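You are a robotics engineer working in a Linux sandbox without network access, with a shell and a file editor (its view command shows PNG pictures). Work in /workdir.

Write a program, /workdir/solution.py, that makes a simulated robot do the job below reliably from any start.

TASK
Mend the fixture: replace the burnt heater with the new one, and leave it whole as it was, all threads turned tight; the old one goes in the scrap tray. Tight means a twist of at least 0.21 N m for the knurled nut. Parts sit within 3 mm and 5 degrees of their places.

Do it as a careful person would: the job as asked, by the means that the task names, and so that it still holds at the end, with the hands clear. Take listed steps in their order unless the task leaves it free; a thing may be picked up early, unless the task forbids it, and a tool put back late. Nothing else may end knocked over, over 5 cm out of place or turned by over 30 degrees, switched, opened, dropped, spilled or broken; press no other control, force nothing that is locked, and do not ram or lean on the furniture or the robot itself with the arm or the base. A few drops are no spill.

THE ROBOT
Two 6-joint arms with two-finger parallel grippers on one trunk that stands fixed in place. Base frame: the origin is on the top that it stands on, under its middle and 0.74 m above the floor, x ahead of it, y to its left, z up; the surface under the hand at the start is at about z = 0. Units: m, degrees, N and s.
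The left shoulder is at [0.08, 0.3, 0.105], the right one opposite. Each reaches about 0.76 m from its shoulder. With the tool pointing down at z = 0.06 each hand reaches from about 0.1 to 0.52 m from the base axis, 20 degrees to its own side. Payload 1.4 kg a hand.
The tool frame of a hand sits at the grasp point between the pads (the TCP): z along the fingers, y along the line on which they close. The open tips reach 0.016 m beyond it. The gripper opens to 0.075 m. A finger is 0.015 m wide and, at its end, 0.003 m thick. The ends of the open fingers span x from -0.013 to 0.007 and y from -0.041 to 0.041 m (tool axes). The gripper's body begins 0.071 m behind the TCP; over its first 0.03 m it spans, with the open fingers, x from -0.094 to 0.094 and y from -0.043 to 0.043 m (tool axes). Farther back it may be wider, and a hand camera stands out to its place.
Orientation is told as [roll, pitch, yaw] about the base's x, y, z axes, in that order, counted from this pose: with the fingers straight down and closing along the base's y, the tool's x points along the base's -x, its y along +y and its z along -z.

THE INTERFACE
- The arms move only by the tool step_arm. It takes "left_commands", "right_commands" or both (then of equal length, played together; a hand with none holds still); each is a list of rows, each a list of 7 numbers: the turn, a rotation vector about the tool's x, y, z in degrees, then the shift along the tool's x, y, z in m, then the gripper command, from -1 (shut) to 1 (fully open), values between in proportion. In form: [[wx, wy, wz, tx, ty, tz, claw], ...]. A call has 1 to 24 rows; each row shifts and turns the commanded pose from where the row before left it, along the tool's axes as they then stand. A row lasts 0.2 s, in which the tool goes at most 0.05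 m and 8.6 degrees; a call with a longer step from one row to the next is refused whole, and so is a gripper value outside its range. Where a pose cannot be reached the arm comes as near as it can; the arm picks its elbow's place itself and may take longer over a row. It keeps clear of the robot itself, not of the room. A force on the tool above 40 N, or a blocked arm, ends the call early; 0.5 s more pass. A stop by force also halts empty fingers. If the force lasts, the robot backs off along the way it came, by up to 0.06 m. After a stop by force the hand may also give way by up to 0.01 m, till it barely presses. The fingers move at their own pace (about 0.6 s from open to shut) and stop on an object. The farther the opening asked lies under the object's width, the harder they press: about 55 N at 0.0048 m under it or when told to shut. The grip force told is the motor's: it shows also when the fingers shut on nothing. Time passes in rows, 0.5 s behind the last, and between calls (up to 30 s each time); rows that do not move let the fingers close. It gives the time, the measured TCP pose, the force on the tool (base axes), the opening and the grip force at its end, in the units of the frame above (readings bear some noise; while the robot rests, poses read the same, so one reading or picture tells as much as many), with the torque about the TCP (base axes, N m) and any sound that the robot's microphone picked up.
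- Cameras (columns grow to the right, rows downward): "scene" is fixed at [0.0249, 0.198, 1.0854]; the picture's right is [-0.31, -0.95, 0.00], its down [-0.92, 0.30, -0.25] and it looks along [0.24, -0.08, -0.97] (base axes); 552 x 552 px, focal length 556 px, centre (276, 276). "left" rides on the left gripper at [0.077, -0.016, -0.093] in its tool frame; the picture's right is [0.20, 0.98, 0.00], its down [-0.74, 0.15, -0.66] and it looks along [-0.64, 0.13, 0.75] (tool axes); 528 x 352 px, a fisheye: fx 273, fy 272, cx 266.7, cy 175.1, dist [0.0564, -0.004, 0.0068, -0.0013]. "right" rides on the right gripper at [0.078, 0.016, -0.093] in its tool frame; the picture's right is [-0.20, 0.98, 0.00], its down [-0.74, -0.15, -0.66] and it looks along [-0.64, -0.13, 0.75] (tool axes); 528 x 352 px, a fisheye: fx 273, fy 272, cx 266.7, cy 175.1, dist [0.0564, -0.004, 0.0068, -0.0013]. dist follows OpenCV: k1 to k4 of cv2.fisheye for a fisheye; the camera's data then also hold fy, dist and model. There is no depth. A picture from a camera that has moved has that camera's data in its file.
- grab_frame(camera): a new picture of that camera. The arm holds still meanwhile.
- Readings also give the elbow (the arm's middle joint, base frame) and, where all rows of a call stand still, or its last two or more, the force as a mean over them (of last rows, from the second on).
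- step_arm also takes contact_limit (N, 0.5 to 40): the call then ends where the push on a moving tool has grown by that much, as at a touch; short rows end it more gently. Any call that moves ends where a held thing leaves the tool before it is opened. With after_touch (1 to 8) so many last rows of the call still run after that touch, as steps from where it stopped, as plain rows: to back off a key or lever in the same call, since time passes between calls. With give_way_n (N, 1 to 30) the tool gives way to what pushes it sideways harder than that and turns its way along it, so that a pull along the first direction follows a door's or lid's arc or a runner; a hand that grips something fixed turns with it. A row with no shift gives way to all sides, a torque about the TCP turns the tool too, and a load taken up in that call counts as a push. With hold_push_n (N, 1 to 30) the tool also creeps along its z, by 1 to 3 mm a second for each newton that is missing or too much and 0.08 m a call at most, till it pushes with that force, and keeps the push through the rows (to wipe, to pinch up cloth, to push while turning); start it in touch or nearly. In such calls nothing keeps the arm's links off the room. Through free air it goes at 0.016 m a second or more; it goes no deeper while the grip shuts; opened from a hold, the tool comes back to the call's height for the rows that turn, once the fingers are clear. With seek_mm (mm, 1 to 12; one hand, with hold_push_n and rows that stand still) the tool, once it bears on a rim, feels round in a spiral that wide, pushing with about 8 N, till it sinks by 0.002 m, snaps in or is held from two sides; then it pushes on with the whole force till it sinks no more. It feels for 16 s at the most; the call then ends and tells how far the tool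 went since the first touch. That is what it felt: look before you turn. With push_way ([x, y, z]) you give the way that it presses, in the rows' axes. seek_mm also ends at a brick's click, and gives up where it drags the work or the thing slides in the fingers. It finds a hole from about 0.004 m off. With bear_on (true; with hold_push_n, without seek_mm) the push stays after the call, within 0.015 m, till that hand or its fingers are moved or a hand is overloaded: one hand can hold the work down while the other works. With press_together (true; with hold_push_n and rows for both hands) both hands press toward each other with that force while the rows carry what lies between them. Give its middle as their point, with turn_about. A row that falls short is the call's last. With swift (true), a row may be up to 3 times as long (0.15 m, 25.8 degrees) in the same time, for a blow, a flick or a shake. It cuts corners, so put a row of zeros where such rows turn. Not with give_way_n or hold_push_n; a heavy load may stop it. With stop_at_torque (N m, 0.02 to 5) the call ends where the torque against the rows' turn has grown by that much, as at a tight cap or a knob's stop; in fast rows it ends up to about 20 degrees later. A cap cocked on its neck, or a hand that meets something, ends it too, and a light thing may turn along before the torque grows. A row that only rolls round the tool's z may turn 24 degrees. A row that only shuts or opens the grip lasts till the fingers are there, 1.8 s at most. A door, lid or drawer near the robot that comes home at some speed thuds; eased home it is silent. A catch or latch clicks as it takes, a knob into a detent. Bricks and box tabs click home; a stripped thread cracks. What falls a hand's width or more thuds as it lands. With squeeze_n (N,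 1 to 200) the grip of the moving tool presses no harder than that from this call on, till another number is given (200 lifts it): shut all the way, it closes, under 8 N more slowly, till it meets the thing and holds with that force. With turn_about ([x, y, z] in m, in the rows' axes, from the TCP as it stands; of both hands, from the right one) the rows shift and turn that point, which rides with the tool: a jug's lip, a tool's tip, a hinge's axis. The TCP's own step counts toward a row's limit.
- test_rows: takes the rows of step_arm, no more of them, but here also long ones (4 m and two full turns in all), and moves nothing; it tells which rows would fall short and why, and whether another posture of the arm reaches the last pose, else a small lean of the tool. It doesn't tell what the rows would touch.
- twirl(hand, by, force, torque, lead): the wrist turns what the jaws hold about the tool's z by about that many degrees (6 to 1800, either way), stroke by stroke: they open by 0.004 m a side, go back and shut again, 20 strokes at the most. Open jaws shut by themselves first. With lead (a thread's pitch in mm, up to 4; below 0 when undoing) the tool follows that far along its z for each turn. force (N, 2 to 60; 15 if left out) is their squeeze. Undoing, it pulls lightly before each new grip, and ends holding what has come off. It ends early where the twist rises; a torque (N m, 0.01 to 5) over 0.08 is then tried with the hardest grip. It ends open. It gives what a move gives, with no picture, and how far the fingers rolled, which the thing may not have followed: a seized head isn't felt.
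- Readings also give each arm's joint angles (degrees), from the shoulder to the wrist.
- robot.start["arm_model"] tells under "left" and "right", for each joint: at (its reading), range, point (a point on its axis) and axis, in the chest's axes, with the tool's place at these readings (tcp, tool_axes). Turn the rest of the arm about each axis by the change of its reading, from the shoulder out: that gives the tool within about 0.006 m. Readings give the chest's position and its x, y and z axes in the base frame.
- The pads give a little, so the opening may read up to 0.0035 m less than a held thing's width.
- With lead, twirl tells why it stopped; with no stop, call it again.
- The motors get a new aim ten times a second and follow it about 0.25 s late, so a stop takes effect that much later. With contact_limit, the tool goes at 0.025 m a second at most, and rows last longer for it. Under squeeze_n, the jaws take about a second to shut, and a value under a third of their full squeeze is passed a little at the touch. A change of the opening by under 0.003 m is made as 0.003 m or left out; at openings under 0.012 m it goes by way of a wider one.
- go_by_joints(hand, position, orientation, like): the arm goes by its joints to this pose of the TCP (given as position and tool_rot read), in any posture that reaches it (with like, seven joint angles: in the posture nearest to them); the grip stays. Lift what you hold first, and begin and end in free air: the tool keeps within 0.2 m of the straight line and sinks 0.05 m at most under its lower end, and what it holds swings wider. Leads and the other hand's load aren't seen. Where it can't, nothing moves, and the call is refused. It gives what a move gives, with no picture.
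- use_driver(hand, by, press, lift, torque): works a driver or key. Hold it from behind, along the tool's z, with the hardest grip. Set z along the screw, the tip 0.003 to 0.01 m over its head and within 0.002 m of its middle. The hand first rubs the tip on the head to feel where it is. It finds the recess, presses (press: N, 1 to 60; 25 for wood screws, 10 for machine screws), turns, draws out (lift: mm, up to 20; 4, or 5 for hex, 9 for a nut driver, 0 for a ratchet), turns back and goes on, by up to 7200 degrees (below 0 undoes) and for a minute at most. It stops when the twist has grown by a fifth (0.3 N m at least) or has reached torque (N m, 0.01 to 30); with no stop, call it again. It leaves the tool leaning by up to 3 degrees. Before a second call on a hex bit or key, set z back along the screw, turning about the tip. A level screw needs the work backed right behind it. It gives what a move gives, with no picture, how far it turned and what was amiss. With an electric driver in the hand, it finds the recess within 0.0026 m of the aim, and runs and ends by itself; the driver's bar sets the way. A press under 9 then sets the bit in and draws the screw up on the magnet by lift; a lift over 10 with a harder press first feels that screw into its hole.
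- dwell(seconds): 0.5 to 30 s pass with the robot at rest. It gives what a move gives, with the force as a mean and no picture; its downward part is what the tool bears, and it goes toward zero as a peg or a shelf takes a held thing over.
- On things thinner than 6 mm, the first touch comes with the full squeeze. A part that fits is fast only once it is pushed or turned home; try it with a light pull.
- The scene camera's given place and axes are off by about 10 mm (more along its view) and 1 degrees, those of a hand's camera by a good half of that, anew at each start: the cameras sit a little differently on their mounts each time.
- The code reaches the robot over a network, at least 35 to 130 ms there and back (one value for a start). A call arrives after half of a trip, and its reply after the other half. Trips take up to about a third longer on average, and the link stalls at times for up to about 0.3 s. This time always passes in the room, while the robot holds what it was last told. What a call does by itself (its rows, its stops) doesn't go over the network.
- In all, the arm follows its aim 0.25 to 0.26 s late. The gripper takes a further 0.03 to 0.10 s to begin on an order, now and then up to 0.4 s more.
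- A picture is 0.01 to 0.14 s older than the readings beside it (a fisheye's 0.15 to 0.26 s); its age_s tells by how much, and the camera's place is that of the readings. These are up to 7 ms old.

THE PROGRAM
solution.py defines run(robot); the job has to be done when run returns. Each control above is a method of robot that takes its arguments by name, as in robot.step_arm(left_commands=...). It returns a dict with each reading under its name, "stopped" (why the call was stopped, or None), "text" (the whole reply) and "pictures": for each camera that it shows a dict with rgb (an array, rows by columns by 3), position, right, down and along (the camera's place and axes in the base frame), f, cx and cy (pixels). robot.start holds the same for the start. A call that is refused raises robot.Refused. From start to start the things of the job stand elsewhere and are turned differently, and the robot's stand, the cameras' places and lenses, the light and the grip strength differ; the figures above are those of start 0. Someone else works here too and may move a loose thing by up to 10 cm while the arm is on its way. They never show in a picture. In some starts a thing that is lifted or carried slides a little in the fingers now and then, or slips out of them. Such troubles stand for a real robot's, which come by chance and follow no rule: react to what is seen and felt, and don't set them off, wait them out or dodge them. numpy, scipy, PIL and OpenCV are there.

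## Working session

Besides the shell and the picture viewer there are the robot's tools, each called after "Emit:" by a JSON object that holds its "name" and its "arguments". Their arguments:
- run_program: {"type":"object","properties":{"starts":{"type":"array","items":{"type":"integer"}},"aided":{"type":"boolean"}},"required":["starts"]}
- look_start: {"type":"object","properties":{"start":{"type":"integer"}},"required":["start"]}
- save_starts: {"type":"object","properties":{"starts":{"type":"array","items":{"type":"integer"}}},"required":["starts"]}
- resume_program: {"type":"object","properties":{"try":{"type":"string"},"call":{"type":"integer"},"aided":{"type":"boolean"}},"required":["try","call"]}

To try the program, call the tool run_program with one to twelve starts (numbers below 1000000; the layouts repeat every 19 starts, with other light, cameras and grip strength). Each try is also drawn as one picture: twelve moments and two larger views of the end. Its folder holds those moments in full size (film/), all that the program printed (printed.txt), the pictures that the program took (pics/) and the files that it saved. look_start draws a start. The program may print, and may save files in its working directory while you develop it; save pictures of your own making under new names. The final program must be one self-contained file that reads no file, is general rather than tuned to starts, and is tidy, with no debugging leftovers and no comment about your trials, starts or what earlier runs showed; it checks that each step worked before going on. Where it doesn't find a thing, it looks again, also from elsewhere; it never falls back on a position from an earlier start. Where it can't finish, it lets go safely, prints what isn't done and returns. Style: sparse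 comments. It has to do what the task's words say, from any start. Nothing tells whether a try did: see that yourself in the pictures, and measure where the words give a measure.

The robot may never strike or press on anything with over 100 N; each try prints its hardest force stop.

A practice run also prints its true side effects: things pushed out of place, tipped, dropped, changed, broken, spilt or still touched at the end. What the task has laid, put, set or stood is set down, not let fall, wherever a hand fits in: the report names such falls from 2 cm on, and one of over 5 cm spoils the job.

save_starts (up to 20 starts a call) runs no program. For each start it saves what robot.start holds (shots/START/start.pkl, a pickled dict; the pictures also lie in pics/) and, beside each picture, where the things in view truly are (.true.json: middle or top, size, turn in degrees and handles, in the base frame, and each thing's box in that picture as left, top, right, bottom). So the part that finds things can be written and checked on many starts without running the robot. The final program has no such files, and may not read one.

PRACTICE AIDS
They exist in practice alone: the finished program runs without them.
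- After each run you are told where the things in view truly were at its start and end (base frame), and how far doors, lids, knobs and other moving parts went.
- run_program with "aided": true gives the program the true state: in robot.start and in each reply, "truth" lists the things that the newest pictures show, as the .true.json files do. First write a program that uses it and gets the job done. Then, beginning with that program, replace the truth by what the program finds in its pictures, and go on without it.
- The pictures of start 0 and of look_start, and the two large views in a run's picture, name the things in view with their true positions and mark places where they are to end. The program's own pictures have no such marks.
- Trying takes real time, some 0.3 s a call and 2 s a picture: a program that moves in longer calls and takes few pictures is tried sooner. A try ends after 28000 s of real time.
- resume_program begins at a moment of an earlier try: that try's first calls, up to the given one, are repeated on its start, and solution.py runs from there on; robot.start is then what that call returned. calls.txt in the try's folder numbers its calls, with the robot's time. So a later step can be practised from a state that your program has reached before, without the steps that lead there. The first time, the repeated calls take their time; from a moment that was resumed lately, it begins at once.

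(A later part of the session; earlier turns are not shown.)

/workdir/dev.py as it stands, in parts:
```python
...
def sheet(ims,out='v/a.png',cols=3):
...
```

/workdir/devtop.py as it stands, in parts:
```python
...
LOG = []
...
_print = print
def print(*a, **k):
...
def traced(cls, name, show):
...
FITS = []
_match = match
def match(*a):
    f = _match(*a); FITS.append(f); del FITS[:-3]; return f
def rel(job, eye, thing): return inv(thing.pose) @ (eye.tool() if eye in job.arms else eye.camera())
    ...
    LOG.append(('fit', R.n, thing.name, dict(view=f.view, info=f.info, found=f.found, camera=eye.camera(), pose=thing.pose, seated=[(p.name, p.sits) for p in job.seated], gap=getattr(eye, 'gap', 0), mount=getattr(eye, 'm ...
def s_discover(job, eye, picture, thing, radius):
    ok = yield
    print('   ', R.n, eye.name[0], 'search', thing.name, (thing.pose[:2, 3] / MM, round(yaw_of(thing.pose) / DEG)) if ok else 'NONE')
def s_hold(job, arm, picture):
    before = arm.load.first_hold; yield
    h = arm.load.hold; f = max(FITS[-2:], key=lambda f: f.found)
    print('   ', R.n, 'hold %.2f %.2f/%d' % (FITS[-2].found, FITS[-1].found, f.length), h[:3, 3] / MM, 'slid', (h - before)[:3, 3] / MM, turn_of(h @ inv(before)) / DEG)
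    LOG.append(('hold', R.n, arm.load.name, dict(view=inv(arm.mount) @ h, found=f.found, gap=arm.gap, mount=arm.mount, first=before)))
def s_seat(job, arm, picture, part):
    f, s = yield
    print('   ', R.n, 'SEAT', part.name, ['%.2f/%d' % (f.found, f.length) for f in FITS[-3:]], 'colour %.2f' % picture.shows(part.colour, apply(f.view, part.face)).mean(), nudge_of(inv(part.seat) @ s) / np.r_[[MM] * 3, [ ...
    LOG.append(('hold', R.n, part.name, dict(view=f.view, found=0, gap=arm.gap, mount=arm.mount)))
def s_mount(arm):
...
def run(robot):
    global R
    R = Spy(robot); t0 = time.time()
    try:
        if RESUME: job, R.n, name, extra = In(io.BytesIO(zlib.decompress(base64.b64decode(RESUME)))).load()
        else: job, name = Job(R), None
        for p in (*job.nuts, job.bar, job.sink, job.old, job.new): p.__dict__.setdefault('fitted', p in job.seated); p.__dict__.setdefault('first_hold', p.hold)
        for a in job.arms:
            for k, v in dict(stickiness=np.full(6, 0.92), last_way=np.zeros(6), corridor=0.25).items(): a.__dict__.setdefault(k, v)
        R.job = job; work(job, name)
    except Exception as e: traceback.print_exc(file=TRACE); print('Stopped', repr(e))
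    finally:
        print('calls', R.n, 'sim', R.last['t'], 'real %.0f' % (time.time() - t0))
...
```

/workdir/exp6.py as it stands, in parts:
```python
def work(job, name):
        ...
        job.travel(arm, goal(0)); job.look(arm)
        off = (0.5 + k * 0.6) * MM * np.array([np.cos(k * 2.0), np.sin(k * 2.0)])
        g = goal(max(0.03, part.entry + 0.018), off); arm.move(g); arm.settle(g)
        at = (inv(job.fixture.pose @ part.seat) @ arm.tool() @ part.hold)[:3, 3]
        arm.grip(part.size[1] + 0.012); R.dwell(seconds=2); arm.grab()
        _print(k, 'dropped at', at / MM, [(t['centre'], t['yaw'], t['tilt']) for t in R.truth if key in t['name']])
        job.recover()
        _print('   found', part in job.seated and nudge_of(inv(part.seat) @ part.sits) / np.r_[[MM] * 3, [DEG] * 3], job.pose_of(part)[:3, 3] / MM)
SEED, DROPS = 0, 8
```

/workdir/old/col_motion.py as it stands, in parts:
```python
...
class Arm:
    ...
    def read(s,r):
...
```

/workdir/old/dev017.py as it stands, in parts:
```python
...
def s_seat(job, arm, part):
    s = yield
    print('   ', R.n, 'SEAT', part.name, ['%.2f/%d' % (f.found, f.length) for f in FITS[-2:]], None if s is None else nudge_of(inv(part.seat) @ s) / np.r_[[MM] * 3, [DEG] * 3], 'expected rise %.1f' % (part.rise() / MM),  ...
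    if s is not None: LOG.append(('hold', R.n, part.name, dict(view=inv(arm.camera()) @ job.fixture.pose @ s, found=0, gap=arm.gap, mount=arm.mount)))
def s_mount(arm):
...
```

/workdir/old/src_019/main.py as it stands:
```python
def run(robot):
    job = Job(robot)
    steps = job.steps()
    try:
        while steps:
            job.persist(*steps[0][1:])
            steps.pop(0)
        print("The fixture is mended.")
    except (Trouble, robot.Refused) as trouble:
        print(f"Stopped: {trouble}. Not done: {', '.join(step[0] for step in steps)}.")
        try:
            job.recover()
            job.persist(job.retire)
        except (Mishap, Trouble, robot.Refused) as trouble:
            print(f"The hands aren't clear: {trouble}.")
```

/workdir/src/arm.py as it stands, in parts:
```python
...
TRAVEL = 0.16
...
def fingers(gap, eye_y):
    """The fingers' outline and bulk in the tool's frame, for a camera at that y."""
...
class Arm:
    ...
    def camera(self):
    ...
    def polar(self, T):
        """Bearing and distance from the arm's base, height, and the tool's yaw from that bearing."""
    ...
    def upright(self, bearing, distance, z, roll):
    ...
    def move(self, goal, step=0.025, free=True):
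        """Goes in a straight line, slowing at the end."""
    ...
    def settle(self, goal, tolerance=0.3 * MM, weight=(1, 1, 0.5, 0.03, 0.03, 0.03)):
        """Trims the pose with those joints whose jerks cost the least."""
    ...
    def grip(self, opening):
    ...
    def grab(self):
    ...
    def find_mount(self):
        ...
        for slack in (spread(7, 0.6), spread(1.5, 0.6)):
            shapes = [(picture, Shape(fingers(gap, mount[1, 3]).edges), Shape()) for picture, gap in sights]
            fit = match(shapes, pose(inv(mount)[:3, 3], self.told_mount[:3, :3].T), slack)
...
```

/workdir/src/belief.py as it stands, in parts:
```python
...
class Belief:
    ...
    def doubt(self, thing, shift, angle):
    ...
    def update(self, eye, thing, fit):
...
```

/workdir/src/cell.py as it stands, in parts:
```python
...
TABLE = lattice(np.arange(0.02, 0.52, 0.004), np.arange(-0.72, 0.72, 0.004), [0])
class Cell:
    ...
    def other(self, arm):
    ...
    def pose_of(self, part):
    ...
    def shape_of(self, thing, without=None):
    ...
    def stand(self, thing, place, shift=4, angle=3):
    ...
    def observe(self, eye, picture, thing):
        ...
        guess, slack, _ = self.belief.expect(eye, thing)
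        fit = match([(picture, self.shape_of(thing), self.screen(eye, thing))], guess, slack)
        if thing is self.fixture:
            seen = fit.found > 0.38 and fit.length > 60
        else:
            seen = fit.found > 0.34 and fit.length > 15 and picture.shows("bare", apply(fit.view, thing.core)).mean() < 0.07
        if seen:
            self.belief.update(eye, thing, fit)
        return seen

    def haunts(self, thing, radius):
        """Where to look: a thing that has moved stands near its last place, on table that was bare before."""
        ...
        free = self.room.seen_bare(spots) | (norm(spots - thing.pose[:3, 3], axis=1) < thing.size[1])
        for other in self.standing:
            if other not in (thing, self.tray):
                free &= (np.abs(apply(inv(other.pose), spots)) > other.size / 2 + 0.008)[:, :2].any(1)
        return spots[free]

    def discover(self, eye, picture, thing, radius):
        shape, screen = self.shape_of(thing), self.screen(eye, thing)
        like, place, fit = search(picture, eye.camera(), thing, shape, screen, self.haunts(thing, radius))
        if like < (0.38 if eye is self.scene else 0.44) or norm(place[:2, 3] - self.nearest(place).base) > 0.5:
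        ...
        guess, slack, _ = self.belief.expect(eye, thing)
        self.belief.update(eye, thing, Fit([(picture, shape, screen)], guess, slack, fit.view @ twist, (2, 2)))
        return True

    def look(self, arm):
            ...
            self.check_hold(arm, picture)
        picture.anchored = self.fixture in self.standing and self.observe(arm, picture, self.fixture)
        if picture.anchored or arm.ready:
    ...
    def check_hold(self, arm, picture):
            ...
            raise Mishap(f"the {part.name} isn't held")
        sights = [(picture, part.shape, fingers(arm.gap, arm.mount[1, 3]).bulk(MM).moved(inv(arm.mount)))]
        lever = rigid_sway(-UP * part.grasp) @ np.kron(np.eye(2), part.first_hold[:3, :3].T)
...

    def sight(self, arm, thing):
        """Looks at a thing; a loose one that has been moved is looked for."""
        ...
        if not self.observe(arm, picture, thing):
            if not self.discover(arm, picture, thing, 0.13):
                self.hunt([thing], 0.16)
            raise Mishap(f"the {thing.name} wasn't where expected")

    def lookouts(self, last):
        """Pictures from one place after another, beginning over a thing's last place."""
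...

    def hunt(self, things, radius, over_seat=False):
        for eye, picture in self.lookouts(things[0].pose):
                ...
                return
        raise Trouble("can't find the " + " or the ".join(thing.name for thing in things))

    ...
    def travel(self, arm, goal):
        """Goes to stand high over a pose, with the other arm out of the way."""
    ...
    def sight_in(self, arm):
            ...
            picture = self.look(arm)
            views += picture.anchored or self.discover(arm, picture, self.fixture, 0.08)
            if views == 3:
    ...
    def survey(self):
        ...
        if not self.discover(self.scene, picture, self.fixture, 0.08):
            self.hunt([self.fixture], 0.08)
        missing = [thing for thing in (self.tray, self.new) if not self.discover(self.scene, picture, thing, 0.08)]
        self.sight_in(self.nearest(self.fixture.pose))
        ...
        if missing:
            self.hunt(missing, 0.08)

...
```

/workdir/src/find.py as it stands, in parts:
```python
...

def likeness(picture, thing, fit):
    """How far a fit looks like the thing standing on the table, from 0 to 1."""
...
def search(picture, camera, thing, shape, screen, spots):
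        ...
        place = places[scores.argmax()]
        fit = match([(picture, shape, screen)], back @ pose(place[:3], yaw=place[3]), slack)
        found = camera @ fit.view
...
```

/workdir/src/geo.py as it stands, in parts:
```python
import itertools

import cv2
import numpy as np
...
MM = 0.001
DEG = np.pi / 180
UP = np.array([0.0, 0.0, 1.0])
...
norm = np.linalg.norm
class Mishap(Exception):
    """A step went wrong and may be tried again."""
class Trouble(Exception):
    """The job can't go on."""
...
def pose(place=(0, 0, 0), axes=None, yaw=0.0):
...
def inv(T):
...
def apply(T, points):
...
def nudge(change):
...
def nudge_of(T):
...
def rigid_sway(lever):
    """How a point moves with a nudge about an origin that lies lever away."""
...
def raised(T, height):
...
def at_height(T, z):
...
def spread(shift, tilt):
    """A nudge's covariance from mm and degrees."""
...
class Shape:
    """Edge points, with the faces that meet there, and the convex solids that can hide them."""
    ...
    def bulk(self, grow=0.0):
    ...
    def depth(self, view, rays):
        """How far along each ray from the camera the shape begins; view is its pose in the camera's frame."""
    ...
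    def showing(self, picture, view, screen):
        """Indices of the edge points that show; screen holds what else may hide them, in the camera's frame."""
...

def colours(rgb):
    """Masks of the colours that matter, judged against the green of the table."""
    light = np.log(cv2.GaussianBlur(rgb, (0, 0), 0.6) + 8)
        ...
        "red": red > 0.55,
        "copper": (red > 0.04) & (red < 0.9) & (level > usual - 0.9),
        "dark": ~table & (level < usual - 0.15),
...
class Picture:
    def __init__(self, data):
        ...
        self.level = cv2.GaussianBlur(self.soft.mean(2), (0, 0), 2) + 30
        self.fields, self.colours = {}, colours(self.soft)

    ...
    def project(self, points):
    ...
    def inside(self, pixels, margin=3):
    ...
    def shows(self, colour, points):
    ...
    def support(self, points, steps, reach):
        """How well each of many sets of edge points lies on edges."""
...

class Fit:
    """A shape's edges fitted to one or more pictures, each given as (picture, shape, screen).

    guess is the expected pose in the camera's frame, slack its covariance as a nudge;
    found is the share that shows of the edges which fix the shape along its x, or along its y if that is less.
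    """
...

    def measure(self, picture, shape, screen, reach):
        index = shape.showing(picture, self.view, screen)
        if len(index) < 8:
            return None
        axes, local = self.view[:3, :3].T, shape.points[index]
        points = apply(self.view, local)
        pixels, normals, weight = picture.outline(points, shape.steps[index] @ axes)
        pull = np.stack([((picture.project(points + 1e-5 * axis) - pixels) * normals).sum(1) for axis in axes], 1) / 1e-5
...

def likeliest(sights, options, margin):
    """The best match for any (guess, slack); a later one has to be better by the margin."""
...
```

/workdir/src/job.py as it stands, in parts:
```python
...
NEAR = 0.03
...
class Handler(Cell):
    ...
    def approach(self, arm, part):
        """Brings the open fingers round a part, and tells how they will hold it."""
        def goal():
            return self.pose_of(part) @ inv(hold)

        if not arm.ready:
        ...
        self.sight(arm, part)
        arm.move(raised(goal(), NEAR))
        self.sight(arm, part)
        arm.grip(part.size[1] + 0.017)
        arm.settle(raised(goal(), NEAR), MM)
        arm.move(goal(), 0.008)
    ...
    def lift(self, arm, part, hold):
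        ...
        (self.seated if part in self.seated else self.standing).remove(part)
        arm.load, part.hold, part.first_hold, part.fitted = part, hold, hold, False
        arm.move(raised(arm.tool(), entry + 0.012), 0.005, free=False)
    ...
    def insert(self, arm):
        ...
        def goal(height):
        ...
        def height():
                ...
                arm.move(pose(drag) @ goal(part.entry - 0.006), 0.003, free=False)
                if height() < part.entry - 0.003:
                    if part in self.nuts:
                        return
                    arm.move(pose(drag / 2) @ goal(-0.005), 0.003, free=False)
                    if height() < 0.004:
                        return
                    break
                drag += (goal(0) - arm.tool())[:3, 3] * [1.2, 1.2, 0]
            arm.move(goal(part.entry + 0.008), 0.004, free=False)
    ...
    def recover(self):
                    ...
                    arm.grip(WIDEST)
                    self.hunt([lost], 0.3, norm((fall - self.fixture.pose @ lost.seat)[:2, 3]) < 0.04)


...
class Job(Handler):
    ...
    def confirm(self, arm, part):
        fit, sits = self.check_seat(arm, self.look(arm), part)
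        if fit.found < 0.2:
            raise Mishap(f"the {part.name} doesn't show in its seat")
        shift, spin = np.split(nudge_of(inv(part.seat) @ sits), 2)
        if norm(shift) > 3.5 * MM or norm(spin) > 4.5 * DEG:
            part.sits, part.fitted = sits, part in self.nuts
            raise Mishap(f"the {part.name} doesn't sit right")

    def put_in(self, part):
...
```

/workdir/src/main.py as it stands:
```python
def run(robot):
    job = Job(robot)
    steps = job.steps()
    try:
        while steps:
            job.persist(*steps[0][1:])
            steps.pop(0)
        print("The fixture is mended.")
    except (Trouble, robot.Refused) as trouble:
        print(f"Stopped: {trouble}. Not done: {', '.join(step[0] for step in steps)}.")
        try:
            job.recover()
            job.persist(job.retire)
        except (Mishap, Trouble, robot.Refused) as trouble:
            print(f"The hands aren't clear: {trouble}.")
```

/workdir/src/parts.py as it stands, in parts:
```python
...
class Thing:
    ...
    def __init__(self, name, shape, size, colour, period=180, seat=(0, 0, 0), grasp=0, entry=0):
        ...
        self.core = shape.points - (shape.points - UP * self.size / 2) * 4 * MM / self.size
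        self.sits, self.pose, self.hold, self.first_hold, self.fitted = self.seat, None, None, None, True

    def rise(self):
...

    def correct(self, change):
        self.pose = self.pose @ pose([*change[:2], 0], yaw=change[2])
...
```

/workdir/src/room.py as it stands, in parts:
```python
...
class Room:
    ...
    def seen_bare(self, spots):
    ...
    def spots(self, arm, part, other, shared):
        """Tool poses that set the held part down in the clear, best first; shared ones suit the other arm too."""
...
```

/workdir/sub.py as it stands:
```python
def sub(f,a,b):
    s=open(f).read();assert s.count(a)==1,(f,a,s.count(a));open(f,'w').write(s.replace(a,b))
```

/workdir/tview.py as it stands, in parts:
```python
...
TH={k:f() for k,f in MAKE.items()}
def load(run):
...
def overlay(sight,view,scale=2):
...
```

View /workdir/v/a.png

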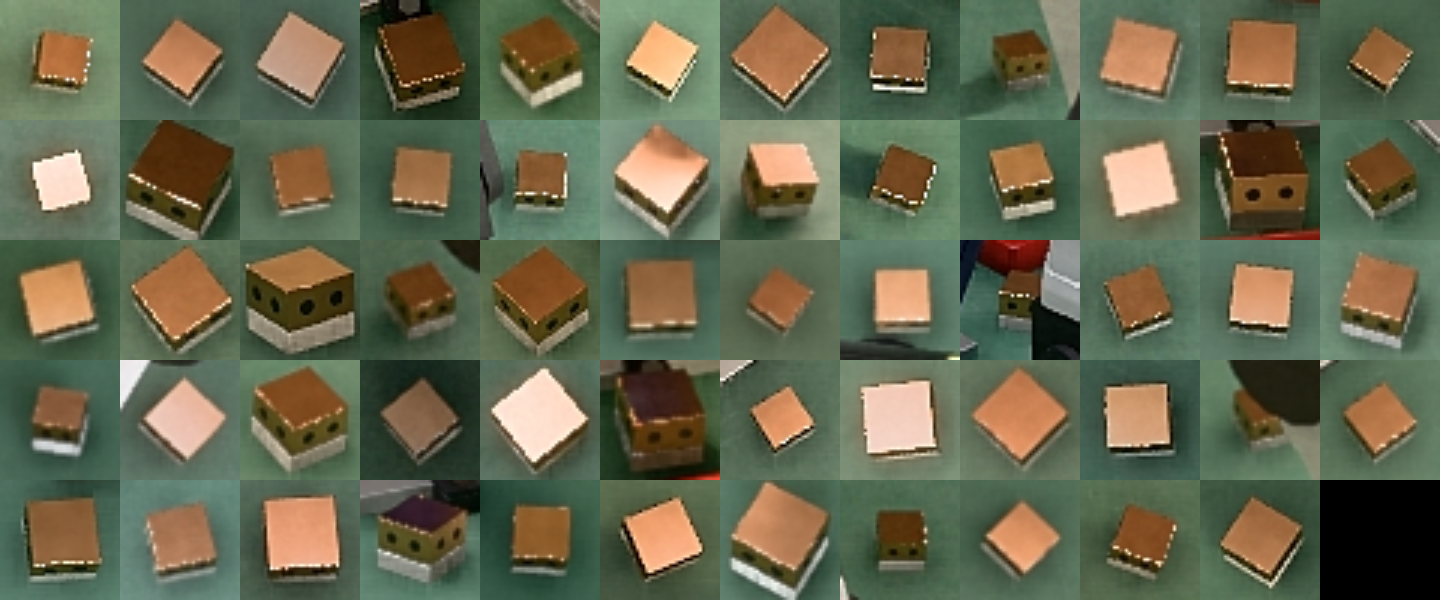

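```bash
cd /workdir && cat > /tmp/e3.py <<'EOF'
from sub import sub
G='src/geo.py'
sub(G,'import itertools\n','import itertools\nfrom collections import namedtuple\n')
sub(G,'''def colours(rgb):
    """Masks of the colours that matter, judged against the green of the table."""''','''def colours(rgb, close):
    """Masks of the colours that matter, judged against the green of the table; from afar, copper may glare."""''')
sub(G,'''(red > 0.04) & (red < 0.9) & (level > usual - 0.9),''','''(red < 0.9) & (red > r + 0.47 if close else (red > 0.04) & (level > usual - 1)),''')
sub(G,'''{}, colours(self.soft)''','''{}, colours(self.soft, self.dist is not None)''')
sub(G,'''class Fit:
    """A shape's edges fitted to one or more pictures, each given as (picture, shape, screen).

    guess is the expected pose in the camera's frame, slack its covariance as a nudge;
''','''# A shape in a picture; screen is what may hide it, frame what its pose is told in, both in the camera's frame
Sight = namedtuple("Sight", "picture shape screen frame", defaults=(Shape(), np.eye(4)))


class Fit:
    """A shape's edges fitted to one or more sights.

    guess is the expected pose, slack its covariance as a nudge;
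''')
sub(G,'''    def measure(self, picture, shape, screen, reach):
        index = shape.showing(picture, self.view, screen)
        if len(index) < 8:
            return None
        axes, local = self.view[:3, :3].T, shape.points[index]
        points = apply(self.view, local)
''','''    def measure(self, picture, shape, screen, frame, reach):
        view = frame @ self.view
        index = shape.showing(picture, view, screen)
        if len(index) < 8:
            return None
        axes, local = view[:3, :3].T, shape.points[index]
        points = apply(view, local)
''')
s=open(G).read();a=s.index('def match(');b=s.index('def likeliest')
s=s[:a]+'''def scatter(view, changes, points, steps):
    """Points and their steps for many nudges of a pose."""
    axes = (view[:3, :3] @ Rotation.from_rotvec(changes[:, 3:]).as_matrix()).transpose(0, 2, 1)
    return points @ axes + apply(view, changes[:, None, :3]), steps @ axes


def match(sights, guess, slack):
    """The best fit among poses drawn from the slack, narrowing down in rounds."""
    random = np.random.default_rng(0)
    sets = []
    for picture, shape, screen, frame in sights:
        index = shape.showing(picture, frame @ guess, screen)
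        if len(index) >= 8:
            index = random.permutation(index)[: 160 // len(sights)]
            sets.append((picture, frame @ guess, shape.points[index], shape.steps[index]))
    fits = [Fit(sights, guess, slack, guess, (4, 3, 2))]
    if not sets:
        return fits[0]
    root = np.linalg.cholesky(slack)
    picture, view, points, steps = sets[0]
    moved = picture.project(scatter(view, root.T, points, steps)[0]) - picture.project(apply(view, points))
    stray = np.sqrt(np.square(moved).sum(0).mean())
    draws = random.normal(size=(int(np.clip(6 * stray**2, 200, 4000)), 6)) * 1.2
    for reach in (r for r in (9, 5, 3) if r < 2 * stray):
        score = np.mean([picture.support(*scatter(view, draws @ root.T, *edges), reach) for picture, view, *edges in sets], 0)
        best = draws[np.argsort(0.002 * (draws**2).sum(1) - score)[:12]]
        fits.append(Fit(sights, guess, slack, guess @ nudge(root @ best[0]), (reach, 3, 2)))
        draws = np.r_[best, np.repeat(best, 50, 0) + random.normal(size=(600, 6)) * min(0.6, 0.6 * reach / stray)]
    return max(fits, key=lambda fit: fit.found * fit.length**0.5)


'''+s[b:]
open(G,'w').write(s)
sub('src/arm.py','[(picture, Shape(fingers(gap, mount[1, 3]).edges), Shape()) for','[Sight(picture, Shape(fingers(gap, mount[1, 3]).edges)) for')
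F='src/find.py'
sub(F,'match([(picture, shape, screen)]','match([Sight(picture, shape, screen)]')
sub(F,'''def likeness(''','''def tint(sight, thing, view):
    """The share of a thing's top in view that has its colour."""
    face = apply(sight.frame @ view, thing.face)
    face = face[sight.picture.inside(sight.picture.project(face)) & (sight.screen.depth(np.eye(4), face) > 1)]
    return (sight.picture.shows(thing.colour, face).sum() + 0.5) / (len(face) + 1)


def likeness(''')
open(F,'a').write('''

def rummage(sights, part, guess):
    """The best fit for a part that lies askew somewhere near a pose."""
    random = np.random.default_rng(0)
    scale = np.r_[20 * MM, 20 * MM, 20 * MM, np.array([15, 10, 20]) * DEG * (1 if part.period else 0.01)]
    rim = random.permutation(np.flatnonzero(part.shape.face_a[:, 2] > 0.9))[:50]
    points, steps = np.r_[part.shape.points[rim], part.face], part.shape.steps[rim]

    def score(changes, reach):
        total = -0.002 * np.square(changes / scale).sum(1)
        for picture, _, _, frame in sights:
            places, ways = scatter(frame @ guess, changes, points, steps)
            total += picture.support(places[:, : len(rim)], ways, reach) + 0.3 * picture.shows(part.colour, places[:, len(rim) :]).mean(1)
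        return total

    fits = []
    for _ in range(10):
        draws = random.normal(size=(8000, 6)) * scale
        for reach, noise in ((25, 0.4), (15, 0.25), (15, 0.15), (9, 0.1), (9, 0.06), (5, 0)):
            best = draws[np.argsort(-score(draws, reach))[:20]]
            draws = np.r_[best, np.repeat(best, 50, 0) + random.normal(size=(1000, 6)) * scale * noise]
        fits.append(match(sights, guess @ nudge(best[0]), np.diag(np.square(0.12 * scale))))
    return max(fits, key=lambda fit: fit.found * fit.length**0.5)
''')
C='src/cell.py'
sub(C,'''        fit = match([(picture, self.shape_of(thing), self.screen(eye, thing))], guess, slack)
''','''        sight = Sight(picture, self.shape_of(thing), self.screen(eye, thing))
        fit = match([sight], guess, slack)
''')
sub(C,'''            seen = fit.found > 0.34 and fit.length > 15 and picture.shows("bare", apply(fit.view, thing.core)).mean() < 0.07
        if seen:
            self.belief.update(eye, thing, fit)
''','''            solid = picture.shows("bare", apply(fit.view, thing.core)).mean() < 0.07
            seen = fit.found > 0.34 and fit.length > 15 and solid and tint(sight, thing, fit.view) > 0.3
        if seen:
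            self.belief.update(eye, thing, fit)
            thing.sure = True
''')
s=open(C).read();a=s.index('    def haunts');b=s.index('        for other in self.standing:\n            if other not in (thing, self.tray)')
s=s[:a]+'''    def haunts(self, thing):
        """Where to look: a thing that has moved stands near its last place, on table that was bare before."""
        free = np.ones(len(TABLE), bool)
        if thing.sure:
            distance = norm(TABLE - thing.pose[:3, 3], axis=1)
            free = (distance < thing.size[1]) | (distance < 0.25) & self.room.seen_bare(TABLE)
'''+s[b:]
open(C,'w').write(s)
sub(C,'''apply(inv(other.pose), spots)) > other.size / 2 + 0.008)[:, :2].any(1)
        return spots[free]

    def discover(self, eye, picture, thing, radius):''','''apply(inv(other.pose), TABLE)) > other.size / 2 + 0.008)[:, :2].any(1)
        return TABLE[free]

    def discover(self, eye, picture, thing):''')
sub(C,'self.haunts(thing, radius))','self.haunts(thing))')
sub(C,'''Fit([(picture, shape, screen)], guess, slack, fit.view @ twist, (2, 2)))
''','''Fit([Sight(picture, shape, screen)], guess, slack, fit.view @ twist, (2, 2)))
        thing.sure |= thing is self.fixture
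''')
s=open(C).read();a=s.index('        sights = [(picture, part.shape, fingers(');b=s.index('    def sight(self')
s=s[:a]+'''        sights = [Sight(picture, part.shape, fingers(arm.gap, arm.mount[1, 3]).bulk(MM).moved(inv(arm.mount)))]
        hold, play = (part.hold, 2) if part.first_hold is None else (part.first_hold, 0.6)
        lever = rigid_sway(-UP * part.grasp) @ np.kron(np.eye(2), hold[:3, :3].T)
        slacks = [spread((play, 0.3, slide), (0.4, swivel if part.period else 0.7, 0.4)) for slide, swivel in ((0.8, 1), (6, 4))]
        fit = likeliest(sights, [(inv(arm.mount) @ hold, lever @ slack @ lever.T) for slack in slacks], 0.05)
        if fit.found > 0.3:
            part.hold = arm.mount @ fit.view
            if part.first_hold is None:
                part.first_hold = part.hold

    def on_fixture(self, arm, picture, part):
        """A sight of a part, in the fixture's frame."""
        return Sight(picture, part.shape, self.screen(arm, part), inv(arm.camera()) @ self.fixture.pose)

    def check_seat(self, arm, part):
        """Fits a part about where it should sit on the fixture."""
        tilt = 1 if part.period else 0.05
        options = [(part.sits, spread(1, 0.7 * tilt)), (part.sits, spread((2, 2, 5), 3 * tilt))]
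        return likeliest([self.on_fixture(arm, self.look(arm), part)], options, 0.15)

    def perched(self, arm, part):
        """Looks from three sides whether a fallen part lies on the fixture, and how."""
        sights, over = [], arm.polar(self.fixture.pose @ part.seat)
        for roll in (0, 70, -70):
            self.travel(arm, arm.upright(over[0], np.clip(over[1], 0.19, 0.33), TRAVEL, roll * DEG))
            sights.append(self.on_fixture(arm, self.look(arm), part))
        fit = rummage(sights, part, part.seat)
        if fit.found < 0.3 or np.mean([tint(sight, part, fit.view) for sight in sights]) < 0.6:
            return False
        if part in self.standing:
            self.standing.remove(part)
            self.seated.append(part)
        part.sits, part.fitted = fit.view, False
        return True

'''+s[b:]
open(C,'w').write(s)
sub(C,'''            if not self.discover(arm, picture, thing, 0.13):
                self.hunt([thing], 0.16)
''','''            if not self.discover(arm, picture, thing):
                self.hunt([thing])
''')
s=open(C).read();a=s.index('    def hunt(');b=s.index('        raise Trouble("can\'t find')
s=s[:a]+'''    def hunt(self, things):
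        for _ in range(2):
            for eye, picture in self.lookouts(things[0].pose):
                things = [thing for thing in things if not self.discover(eye, picture, thing)]
                if not things:
                    return
            for thing in things:
                thing.sure = False
'''+s[b:]
s=s.replace('self.fixture, 0.08)','self.fixture)').replace('self.hunt([self.fixture], 0.08)','self.hunt([self.fixture])').replace('thing, 0.08)]','thing)]').replace('self.hunt(missing, 0.08)','self.hunt(missing)')
open(C,'w').write(s)
sub('src/parts.py','''        self.sits, self.pose, self.hold, self.first_hold, self.fitted = self.seat, None, None, None, True
''','''        self.sits, self.fitted = self.seat, True
        self.pose, self.sure = None, False
        self.hold = self.first_hold = None
''')
J='src/job.py'
sub(J,'part.fitted = part, hold, hold, False','part.fitted = part, hold, None, False')
sub(J,'''                if height() < part.entry - 0.003:
                    if part in self.nuts:
                        return
                    arm.move(pose(drag / 2) @ goal(-0.005), 0.003, free=False)
                    if height() < 0.004:
                        return
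                    break
''','''                if height() < part.entry - 1.8 * MM:
                    if part in self.nuts:
                        return
                    arm.move(pose(drag / 2) @ goal(-0.005), 0.003, free=False)
                    if height() < 0.004:
                        return
''')
sub(J,'''                    self.hunt([lost], 0.3, norm((fall - self.fixture.pose @ lost.seat)[:2, 3]) < 0.04)
''','''                    if norm((fall - self.fixture.pose @ lost.seat)[:2, 3]) > 0.05 or not self.perched(arm, lost):
                        self.hunt([lost])
''')
sub(J,'''        fit, sits = self.check_seat(arm, self.look(arm), part)
        if fit.found < 0.2:
            raise Mishap(f"the {part.name} doesn't show in its seat")
        shift, spin = np.split(nudge_of(inv(part.seat) @ sits), 2)
        if norm(shift) > 3.5 * MM or norm(spin) > 4.5 * DEG:
            part.sits, part.fitted = sits, part in self.nuts
            raise Mishap(f"the {part.name} doesn't sit right")
''','''        """Checks that a part sits in its place; one look is enough unless it leaves a doubt."""
        fit = self.check_seat(arm, part)
        if fit.found > 0.2 and part.at_home(fit.view):
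            return
        if not self.perched(arm, part):
            self.seated.remove(part)
            self.stand(part, at_height(self.fixture.pose @ part.seat, 0), 40, 30)
            self.hunt([part])
        elif part.at_home(part.sits):
            part.sits, part.fitted = part.seat, True
            return
        raise Mishap(f"the {part.name} doesn't sit right")
''')
sub('src/parts.py','''    def correct(self, change):''','''    def at_home(self, sits):
        shift, spin = np.split(nudge_of(inv(self.seat) @ sits), 2)
        return norm(shift) < 3.5 * MM and norm(spin) < 4.5 * DEG

    def correct(self, change):''')
D='devtop.py'
sub(D,'def s_discover(job, eye, picture, thing, radius):','def s_discover(job, eye, picture, thing):')
sub(D,'''    before = arm.load.first_hold; yield''','''    before = arm.load.hold if arm.load.first_hold is None else arm.load.first_hold; yield''')
sub(D,'''def s_seat(job, arm, picture, part):
    f, s = yield
    print('   ', R.n, 'SEAT', part.name, ['%.2f/%d' % (f.found, f.length) for f in FITS[-3:]], 'colour %.2f' % picture.shows(part.colour, apply(f.view, part.face)).mean(), nudge_of(inv(part.seat) @ s)''','''def s_perch(job, arm, part):
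    ok = yield
    print('  ! PERCHED', R.n, part.name, ok, '%.2f' % max(f.found for f in FITS[-10:]), nudge_of(inv(part.seat) @ part.sits) / np.r_[[MM] * 3, [DEG] * 3], [(t['centre'], t['yaw'], t['tilt']) for t in R.truth or [] if part.name in t['name']])
_rummage = rummage
def rummage(sights, part, guess):
    f = _rummage(sights, part, guess)
    LOG.append(('rummage', R.n, part.name, dict(sights=[(dict(rgb=s.picture.rgb), s.screen.solids, s.frame) for s in sights], guess=guess, view=f.view, found=f.found, truth=R.truth, fixture=R.job.fixture.pose)))
    return f
traced(Cell, 'perched', s_perch)
def s_seat(job, arm, part):
    f = yield; s = f.view
    print('   ', R.n, 'SEAT', part.name, ['%.2f/%d' % (f.found, f.length) for f in FITS[-2:]], nudge_of(inv(part.seat) @ s)''')
sub(D,"dict(view=f.view, found=0, gap","dict(view=inv(arm.camera()) @ job.fixture.pose @ s, found=0, gap")
sub(D,'del FITS[:-3]','del FITS[:-10]')
sub(D,"p.__dict__.setdefault('first_hold', p.hold)\n","p.__dict__.setdefault('first_hold', p.hold)\n        for p in (*job.nuts, job.bar, job.sink, job.old, job.new, job.fixture, job.tray): p.__dict__.setdefault('sure', p.pose is not None)\n")
EOF
PYTHONPATH=. python3 /tmp/e3.py && cat > trum.py <<'EOF'
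exec(open('tview.py').read().split("if __name__")[0])
L,raw=load('020_start40');sights=[];part=TH['heat sink']
for e in L:
    if e[0]=='fit' and e[2]=='fixture' and e[1] in (557,559,562):
        d=e[3];frame=inv(d['camera'])@d['pose']
        screen=fingers(d['gap'],d['mount'][1,3]).bulk(MM).moved(inv(d['mount']))+TH['fixture'].shape.bulk().moved(frame)
        sights.append(Sight(Picture(raw[e[1]][3]),part.shape,screen,frame));F=d['pose']
t=time.time();_m=match
def match(*a):
    f=_m(*a);print('%.2f/%d'%(f.found,f.length),nudge_of(inv(part.seat)@f.view)/np.r_[[MM]*3,[DEG]*3]);return f
f=rummage(sights,part,part.seat);print(time.time()-t,[tint(s,part,f.view) for s in sights])
sheet([overlay(s[:3],s.frame@f.view) for s in sights],cols=2)
EOF
python3 trum.py
```

```text
0.52/402 [  9.058  26.26   -3.201 -17.046  -4.635 -35.353]
0.52/402 [  9.044  26.25   -3.188 -17.151  -4.579 -35.357]
0.52/402 [  9.092  26.288  -3.222 -16.721  -4.767 -35.345]
0.52/402 [  9.056  26.253  -3.188 -17.129  -4.619 -35.357]
0.52/402 [  9.046  26.252  -3.187 -17.123  -4.585 -35.355]
0.52/402 [  9.063  26.267  -3.202 -16.949  -4.647 -35.349]
0.52/402 [  9.073  26.285  -3.225 -16.795  -4.691 -35.346]
0.52/402 [  9.062  26.272  -3.2   -16.934  -4.631 -35.346]
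0.52/402 [  9.084  26.284  -3.212 -16.797  -4.731 -35.35 ]
0.52/402 [  9.067  26.271  -3.205 -16.928  -4.657 -35.349]
6.419960260391235 [np.float64(0.96875), np.float64(0.96875), np.float64(0.96875)]
```

```bash
cd /workdir && cat > /tmp/e4.py <<'EOF'
from sub import sub
sub('src/find.py','for _ in range(10):\n        draws','for _ in range(5):\n        draws')
sub('src/job.py','''        def goal():
            return self.pose_of(part) @ inv(hold)
''','''        def goal(back=0):
            return self.pose_of(part) @ pose(UP * back) @ inv(hold)
''')
sub('src/job.py','arm.move(raised(goal(), NEAR))\n        self.sight','arm.move(goal(NEAR))\n        self.sight')
sub('src/job.py','arm.settle(raised(goal(), NEAR), MM)','arm.settle(goal(NEAR), MM)')
sub('devtop.py','FITS[-10:]','FITS[-5:]')
sub('exp6.py',"arm.grip(part.size[1] + 0.012); R.dwell(seconds=2); arm.grab()","arm.grip(part.size[1] + 0.012); arm.grab()")
sub('exp6.py',"""        _print('   found', part in job.seated and nudge_of(inv(part.seat) @ part.sits) / np.r_[[MM] * 3, [DEG] * 3], job.pose_of(part)[:3, 3] / MM)\n""","""        if part not in job.seated: _print('   found on the table', job.pose_of(part)[:3, 3] / MM)\n""")
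sub('exp6.py',"(0.5 + k * 0.6) * MM","(1.5 + k * 0.4) * MM")
EOF
PYTHONPATH=. python3 /tmp/e4.py && python3 build.py --resume 017_start40 7 devtop.py exp6.py
```

```text
resume at call 459
```

Emit:
{"name": "resume_program", "arguments": {"try": "017_start40", "call": 459, "aided": true}}

```text
start 40: the program ran to its end; ended at 1247 s after 204 calls; force stops 0; side effects: none; picture: runs/022_start40/film.png
truly, at the start (base frame, m): new heater middle [0.132, -0.037, 0.014], turned 103.0 degrees; sample heat sink middle [0.3, 0.1, 0.059], turned -90.0 degrees; load bar middle [0.3, 0.1, 0.079], turned -90.0 degrees; knurled nut middle [0.3, 0.18, 0.097], turned -90.0 degrees; knurled nut middle [0.3, 0.02, 0.097], turned -90.0 degrees; mend scrap top [0.35, -0.155, 0.004], turned -90.0 degrees; fixture leaflet middle [0.511, 0.162, 0.133], turned -84.0 degrees; wipe carton middle [0.565, -0.34, 0.055], turned -94.0 degrees; scrap tray middle [0.35, -0.155, 0.014], turned -90.0 degrees; solder spool middle [0.59, 0.59, 0.02], turned -70.0 degrees
truly, at the end (base frame, m): new heater middle [0.3, 0.1, 0.032], turned 179.0 degrees; sample heat sink middle [0.398, 0.11, 0.018], turned -79.0 degrees; load bar middle [0.178, 0.122, 0.006], turned -91.0 degrees; knurled nut middle [0.267, 0.389, 0.012], turned -50.0 degrees; knurled nut middle [0.277, 0.312, 0.012], turned -50.0 degrees; burnt heater middle [0.352, -0.155, 0.018], turned -90.0 degrees; mend scrap top [0.35, -0.155, 0.004], turned -90.0 degrees; scrap tray middle [0.35, -0.155, 0.014], turned -90.0 degrees; fixture leaflet middle [0.517, 0.163, 0.133], turned -83.0 degrees; wipe carton middle [0.565, -0.34, 0.055], turned -94.0 degrees
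0 dropped at [-0.2 -1.4 29. ] [([0.331, 0.11, 0.057], -55.0, 17)]
  ! PERCHED 493 heat sink True 0.54 [  9.1 -26.7  -1.9  17.2  -3.4  35.6] [([0.331, 0.11, 0.057], -55.0, 17)]
1 dropped at [ 1.7  1.1 30.5] [([0.3, 0.1, 0.06], -90.0, 0)]
  ! PERCHED 531 heat sink True 0.65 [ 0.3 -0.1  0.3  2.7 -0.1 -0.1] [([0.3, 0.1, 0.06], -90.0, 0)]
2 dropped at [-1.   1.4 30.6] [([0.3, 0.099, 0.06], -90.0, 0)]
  ! PERCHED 568 heat sink True 0.65 [-0.6  0.  -0.   2.3 -0.1 -0.1] [([0.3, 0.099, 0.06], -90.0, 0)]
3 dropped at [-1.7 -3.1 30.9] [([0.398, 0.11, 0.018], -79.0, 173)]
  ! PERCHED 604 heat sink False 0.25 [-0.6  0.  -0.   2.3 -0.1 -0.1] [([0.398, 0.11, 0.018], -79.0, 173)]
Stopped Trouble("can't find the heat sink")
calls 663 sim 1246.9 real 375
```

```bash
cd /workdir && sed -i 's/(1.5 + k \* 0.4) \* MM/(1.0 + k * 0.5) * MM/' exp6.py && python3 build.py --resume 017_start40 6 devtop.py exp6.py
```

```text
resume at call 344
```

Emit:
{"name": "resume_program", "arguments": {"try": "017_start40", "call": 344, "aided": true}}

```text
start 40: the program ran to its end; ended at 863 s after 132 calls; force stops 0; side effects: none; picture: runs/023_start40/film.png
truly, at the start (base frame, m): new heater middle [0.132, -0.037, 0.014], turned 103.0 degrees; sample heat sink middle [0.3, 0.1, 0.059], turned -90.0 degrees; load bar middle [0.3, 0.1, 0.079], turned -90.0 degrees; knurled nut middle [0.3, 0.18, 0.097], turned -90.0 degrees; knurled nut middle [0.3, 0.02, 0.097], turned -90.0 degrees; mend scrap top [0.35, -0.155, 0.004], turned -90.0 degrees; fixture leaflet middle [0.511, 0.162, 0.133], turned -84.0 degrees; wipe carton middle [0.565, -0.34, 0.055], turned -94.0 degrees; scrap tray middle [0.35, -0.155, 0.014], turned -90.0 degrees; solder spool middle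 [0.59, 0.59, 0.02], turned -70.0 degrees
truly, at the end (base frame, m): new heater middle [0.3, 0.094, 0.038], turned -90.0 degrees; sample heat sink middle [0.368, 0.458, 0.014], turned 30.0 degrees; load bar middle [0.178, 0.122, 0.006], turned -91.0 degrees; knurled nut middle [0.267, 0.389, 0.012], turned -50.0 degrees; knurled nut middle [0.277, 0.312, 0.012], turned -50.0 degrees; burnt heater middle [0.352, -0.155, 0.018], turned -90.0 degrees; mend scrap top [0.35, -0.155, 0.004], turned -90.0 degrees; scrap tray middle [0.35, -0.155, 0.014], turned -90.0 degrees; fixture leaflet middle [0.511, 0.162, 0.133], turned -84.0 degrees; wipe carton middle [0.565, -0.34, 0.055], turned -94.0 degrees
0 dropped at [-0.2 -1.1 30.3] [([0.299, 0.099, 0.038], -170.0, 12)]
  ! PERCHED 382 new heater True 0.59 [-2.5  3.3  6.4 13.4  6.  10. ] [([0.299, 0.099, 0.038], -170.0, 12)]
1 dropped at [ 0.6 -1.  29.9] [([0.3, 0.094, 0.038], -90.0, 67)]
  ! PERCHED 417 new heater False 0.48 [  3.3   2.5   6.4  14.9  -5.7 -79.5] [([0.3, 0.094, 0.038], -90.0, 67)]
Stopped Trouble("can't find the new heater")
calls 476 sim 862.6 real 181
```

```bash
cd /workdir && python3 build.py --resume 017_start40 8 devtop.py exp6.py;  ls runs/017_start40/ck*
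```

```text
resume at call 504
runs/017_start40/ck_0_0.bin
runs/017_start40/ck_10_648.bin
runs/017_start40/ck_11_784.bin
runs/017_start40/ck_12_809.bin
runs/017_start40/ck_1_17.bin
runs/017_start40/ck_2_107.bin
runs/017_start40/ck_3_198.bin
runs/017_start40/ck_4_229.bin
runs/017_start40/ck_5_262.bin
runs/017_start40/ck_6_344.bin
runs/017_start40/ck_7_459.bin
runs/017_start40/ck_8_504.bin
runs/017_start40/ck_9_539.bin
```

```bash
cd /workdir && python3 tcalls.py 023_start40 368 378 "new heater" | cut -c1-200; python3 tcalls.py 023_start40 404 412 "new heater" | cut -c1-200; grep -n "hold" runs/023_start40/trace.txt | cut -c1-150; python3 - <<'EOF'
exec(open('tview.py').read().split("if __name__")[0])
L,raw=load('023_start40');k=sorted(raw)
ks=[c for c in k if 370<=c<=382][:3]+[c for c in k if 406<=c<=417][:3];print(ks)
sheet([cv2.resize(raw[c][3]['rgb'][:260,80:450],None,fx=1.6,fy=1.6) for c in ks],cols=3)
EOF
```

```text
368 665.1 l 4 rows [0.2998, 0.0967, 0.0733] [-1.1, 1.7, 2.5] gap 0.0316 58.9 F [0.3, -1.4, 0.2]  
369 666.5 l 4 rows [0.3, 0.0999, 0.0759] [-0.8, 1.6, 3.0] gap 0.0316 59.1 F [4.2, -3.6, -2.1]  
370 668.0 l 4 rows [0.3019, 0.0963, 0.0764] [-1.9, 1.1, 2.8] gap 0.0316 58.6 F [5.6, -4.3, 0.1]  
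371 669.4 l 4 rows [0.3015, 0.0967, 0.0755] [-1.9, 1.3, 2.2] gap 0.0316 58.9 F [0.1, -0.4, 0.1]  
372 670.5 l 1 rows [0.3009, 0.0958, 0.0755] [-2.3, 1.5, 2.1] gap 0.0439 0.1 F [2.2, -2.1, 1.7]  
373 pic left [('new heater', [0.299, 0.099, 0.038], -170.0, 12)]
374 671.8 l 1 rows [0.3008, 0.0959, 0.0754] [-2.3, 1.5, 2.0] gap 0.0 45.4 F [1.6, -2.5, 1.9]  
375 673.9 l 7 rows [0.2978, 0.0993, 0.1637] [-1.1, 0.4, 2.0] gap 0.0 45.6 F [-6.2, 5.8, -3.7]  
376 675.1 l 1 rows [0.2977, 0.0992, 0.1638] [-1.1, 0.4, 2.2] gap 0.0751 0.0 F [-5.0, 5.4, -4.1]  
377 677.5 l 9 rows [0.2972, 0.0998, 0.1613] [-1.2, 0.1, -38.4] gap 0.0751 0.0 F [-5.5, 6.9, -5.6]  
378 pic left [('new heater', [0.299, 0.099, 0.038], -170.0, 12)]
404 722.5 l 7 rows [0.2994, 0.0983, 0.0743] [-1.3, -1.8, 2.9] gap 0.0316 58.8 F [1.7, 0.4, 0.5]  
405 723.9 l 4 rows [0.2977, 0.0965, 0.0753] [-2.2, -1.2, 2.5] gap 0.0316 59.3 F [6.5, -4.0, -0.8]  
406 725.4 l 4 rows [0.2982, 0.0971, 0.0758] [-1.9, -1.6, 2.3] gap 0.0316 59.4 F [6.5, -5.1, -0.2]  
407 726.5 l 1 rows [0.2984, 0.0968, 0.0792] [-2.3, -2.2, 2.3] gap 0.0439 0.1 F [5.1, -3.8, 1.9]  
408 pic left [('new heater', [0.3, 0.094, 0.038], -90.0, 67)]
409 727.9 l 1 rows [0.2983, 0.0971, 0.0791] [-2.3, -2.2, 2.0] gap 0.0 42.0 F [2.7, -1.4, -0.2]  
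410 729.9 l 7 rows [0.2972, 0.1, 0.1631] [-1.6, 0.2, 1.9] gap 0.0 41.6 F [-6.6, 3.1, -4.9]  
411 731.3 l 1 rows [0.2973, 0.1001, 0.1632] [-1.6, 0.2, 1.9] gap 0.0751 0.0 F [-6.5, 3.3, -4.6]  
412 733.8 l 9 rows [0.2986, 0.0969, 0.1616] [-1.0, -0.4, -38.4] gap 0.0751 0.0 F [-5.2, 5.4, -4.0]  
11:    363 hold 0.64 0.62/71 [ 1.5 -0.1 27.3] slid [ 0.9 -0.1 -0.8] [ 0.  -1.  -0.1]
13:    366 hold 0.55 0.56/71 [ 1.5  0.  27.2] slid [ 0.1  0.1 -0. ] [-0.  0.  0.]
27:    400 hold 0.60 0.59/70 [ 0.5  0.2 27.1] slid [0.9 0.2 0.1] [-0.   0.8  0.1]
29:    403 hold 0.53 0.54/70 [ 0.9  0.1 26.9] slid [ 0.4 -0.1 -0.2] [-0.   1.1  0. ]
[373, 378, 380, 408, 413, 415]
```

View /workdir/v/a.png

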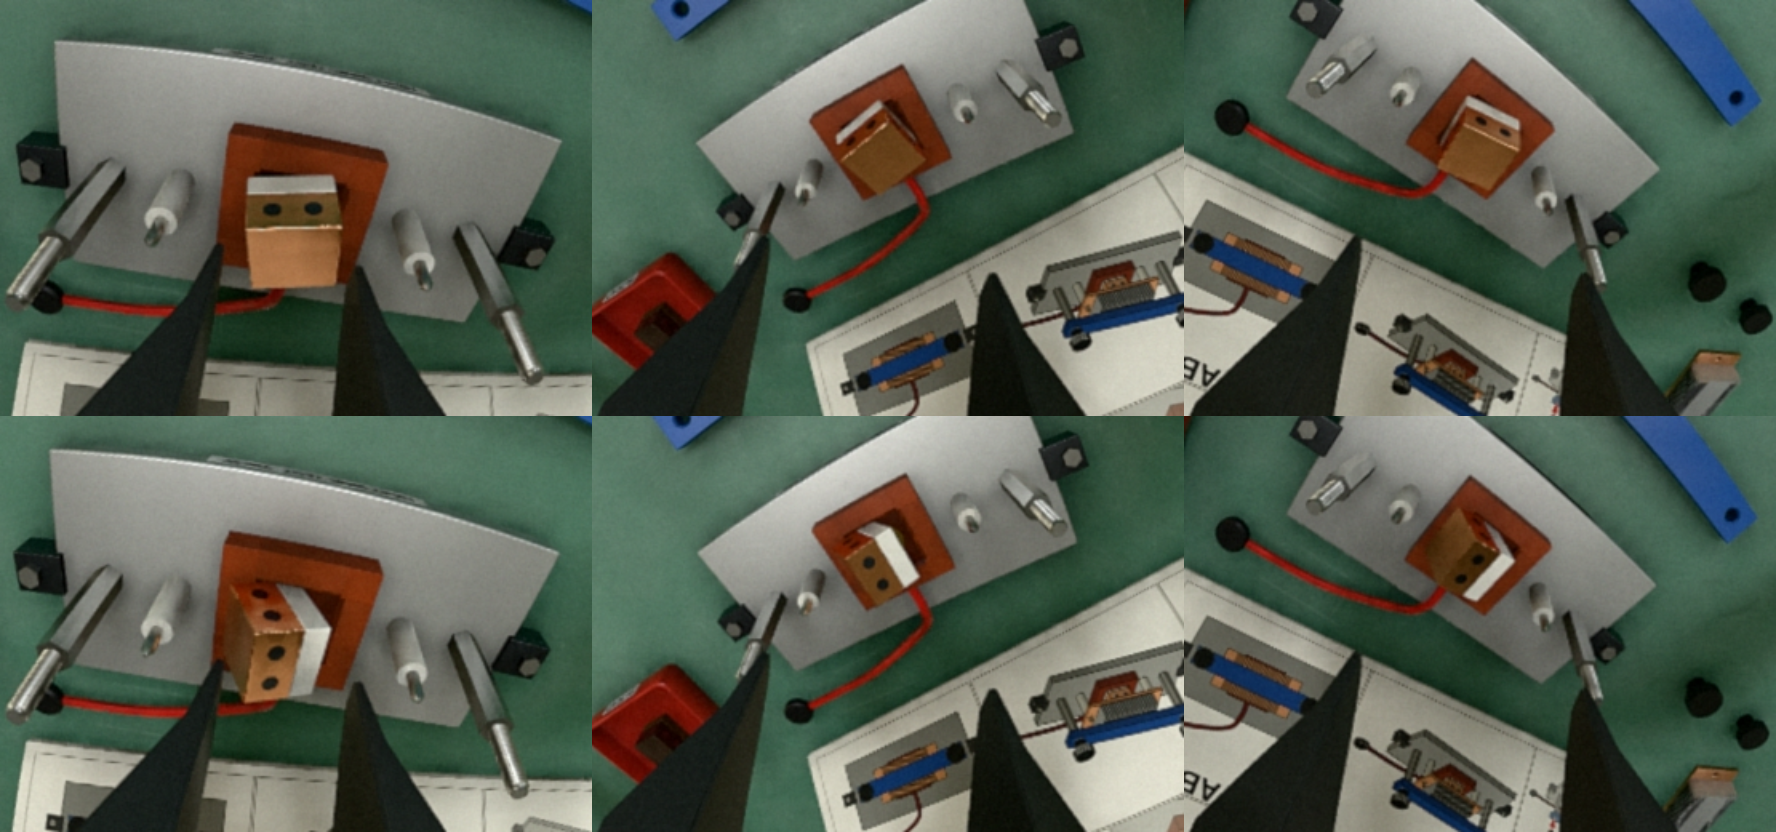

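```bash
cd /workdir && sed -i 's/max(0.03, part.entry + 0.018)/part.entry + 0.005/; s/SEED, DROPS = 0, 8/SEED, DROPS = 0, 6/' exp6.py && python3 build.py --resume 017_start40 8 devtop.py exp6.py
```

```text
resume at call 504
```

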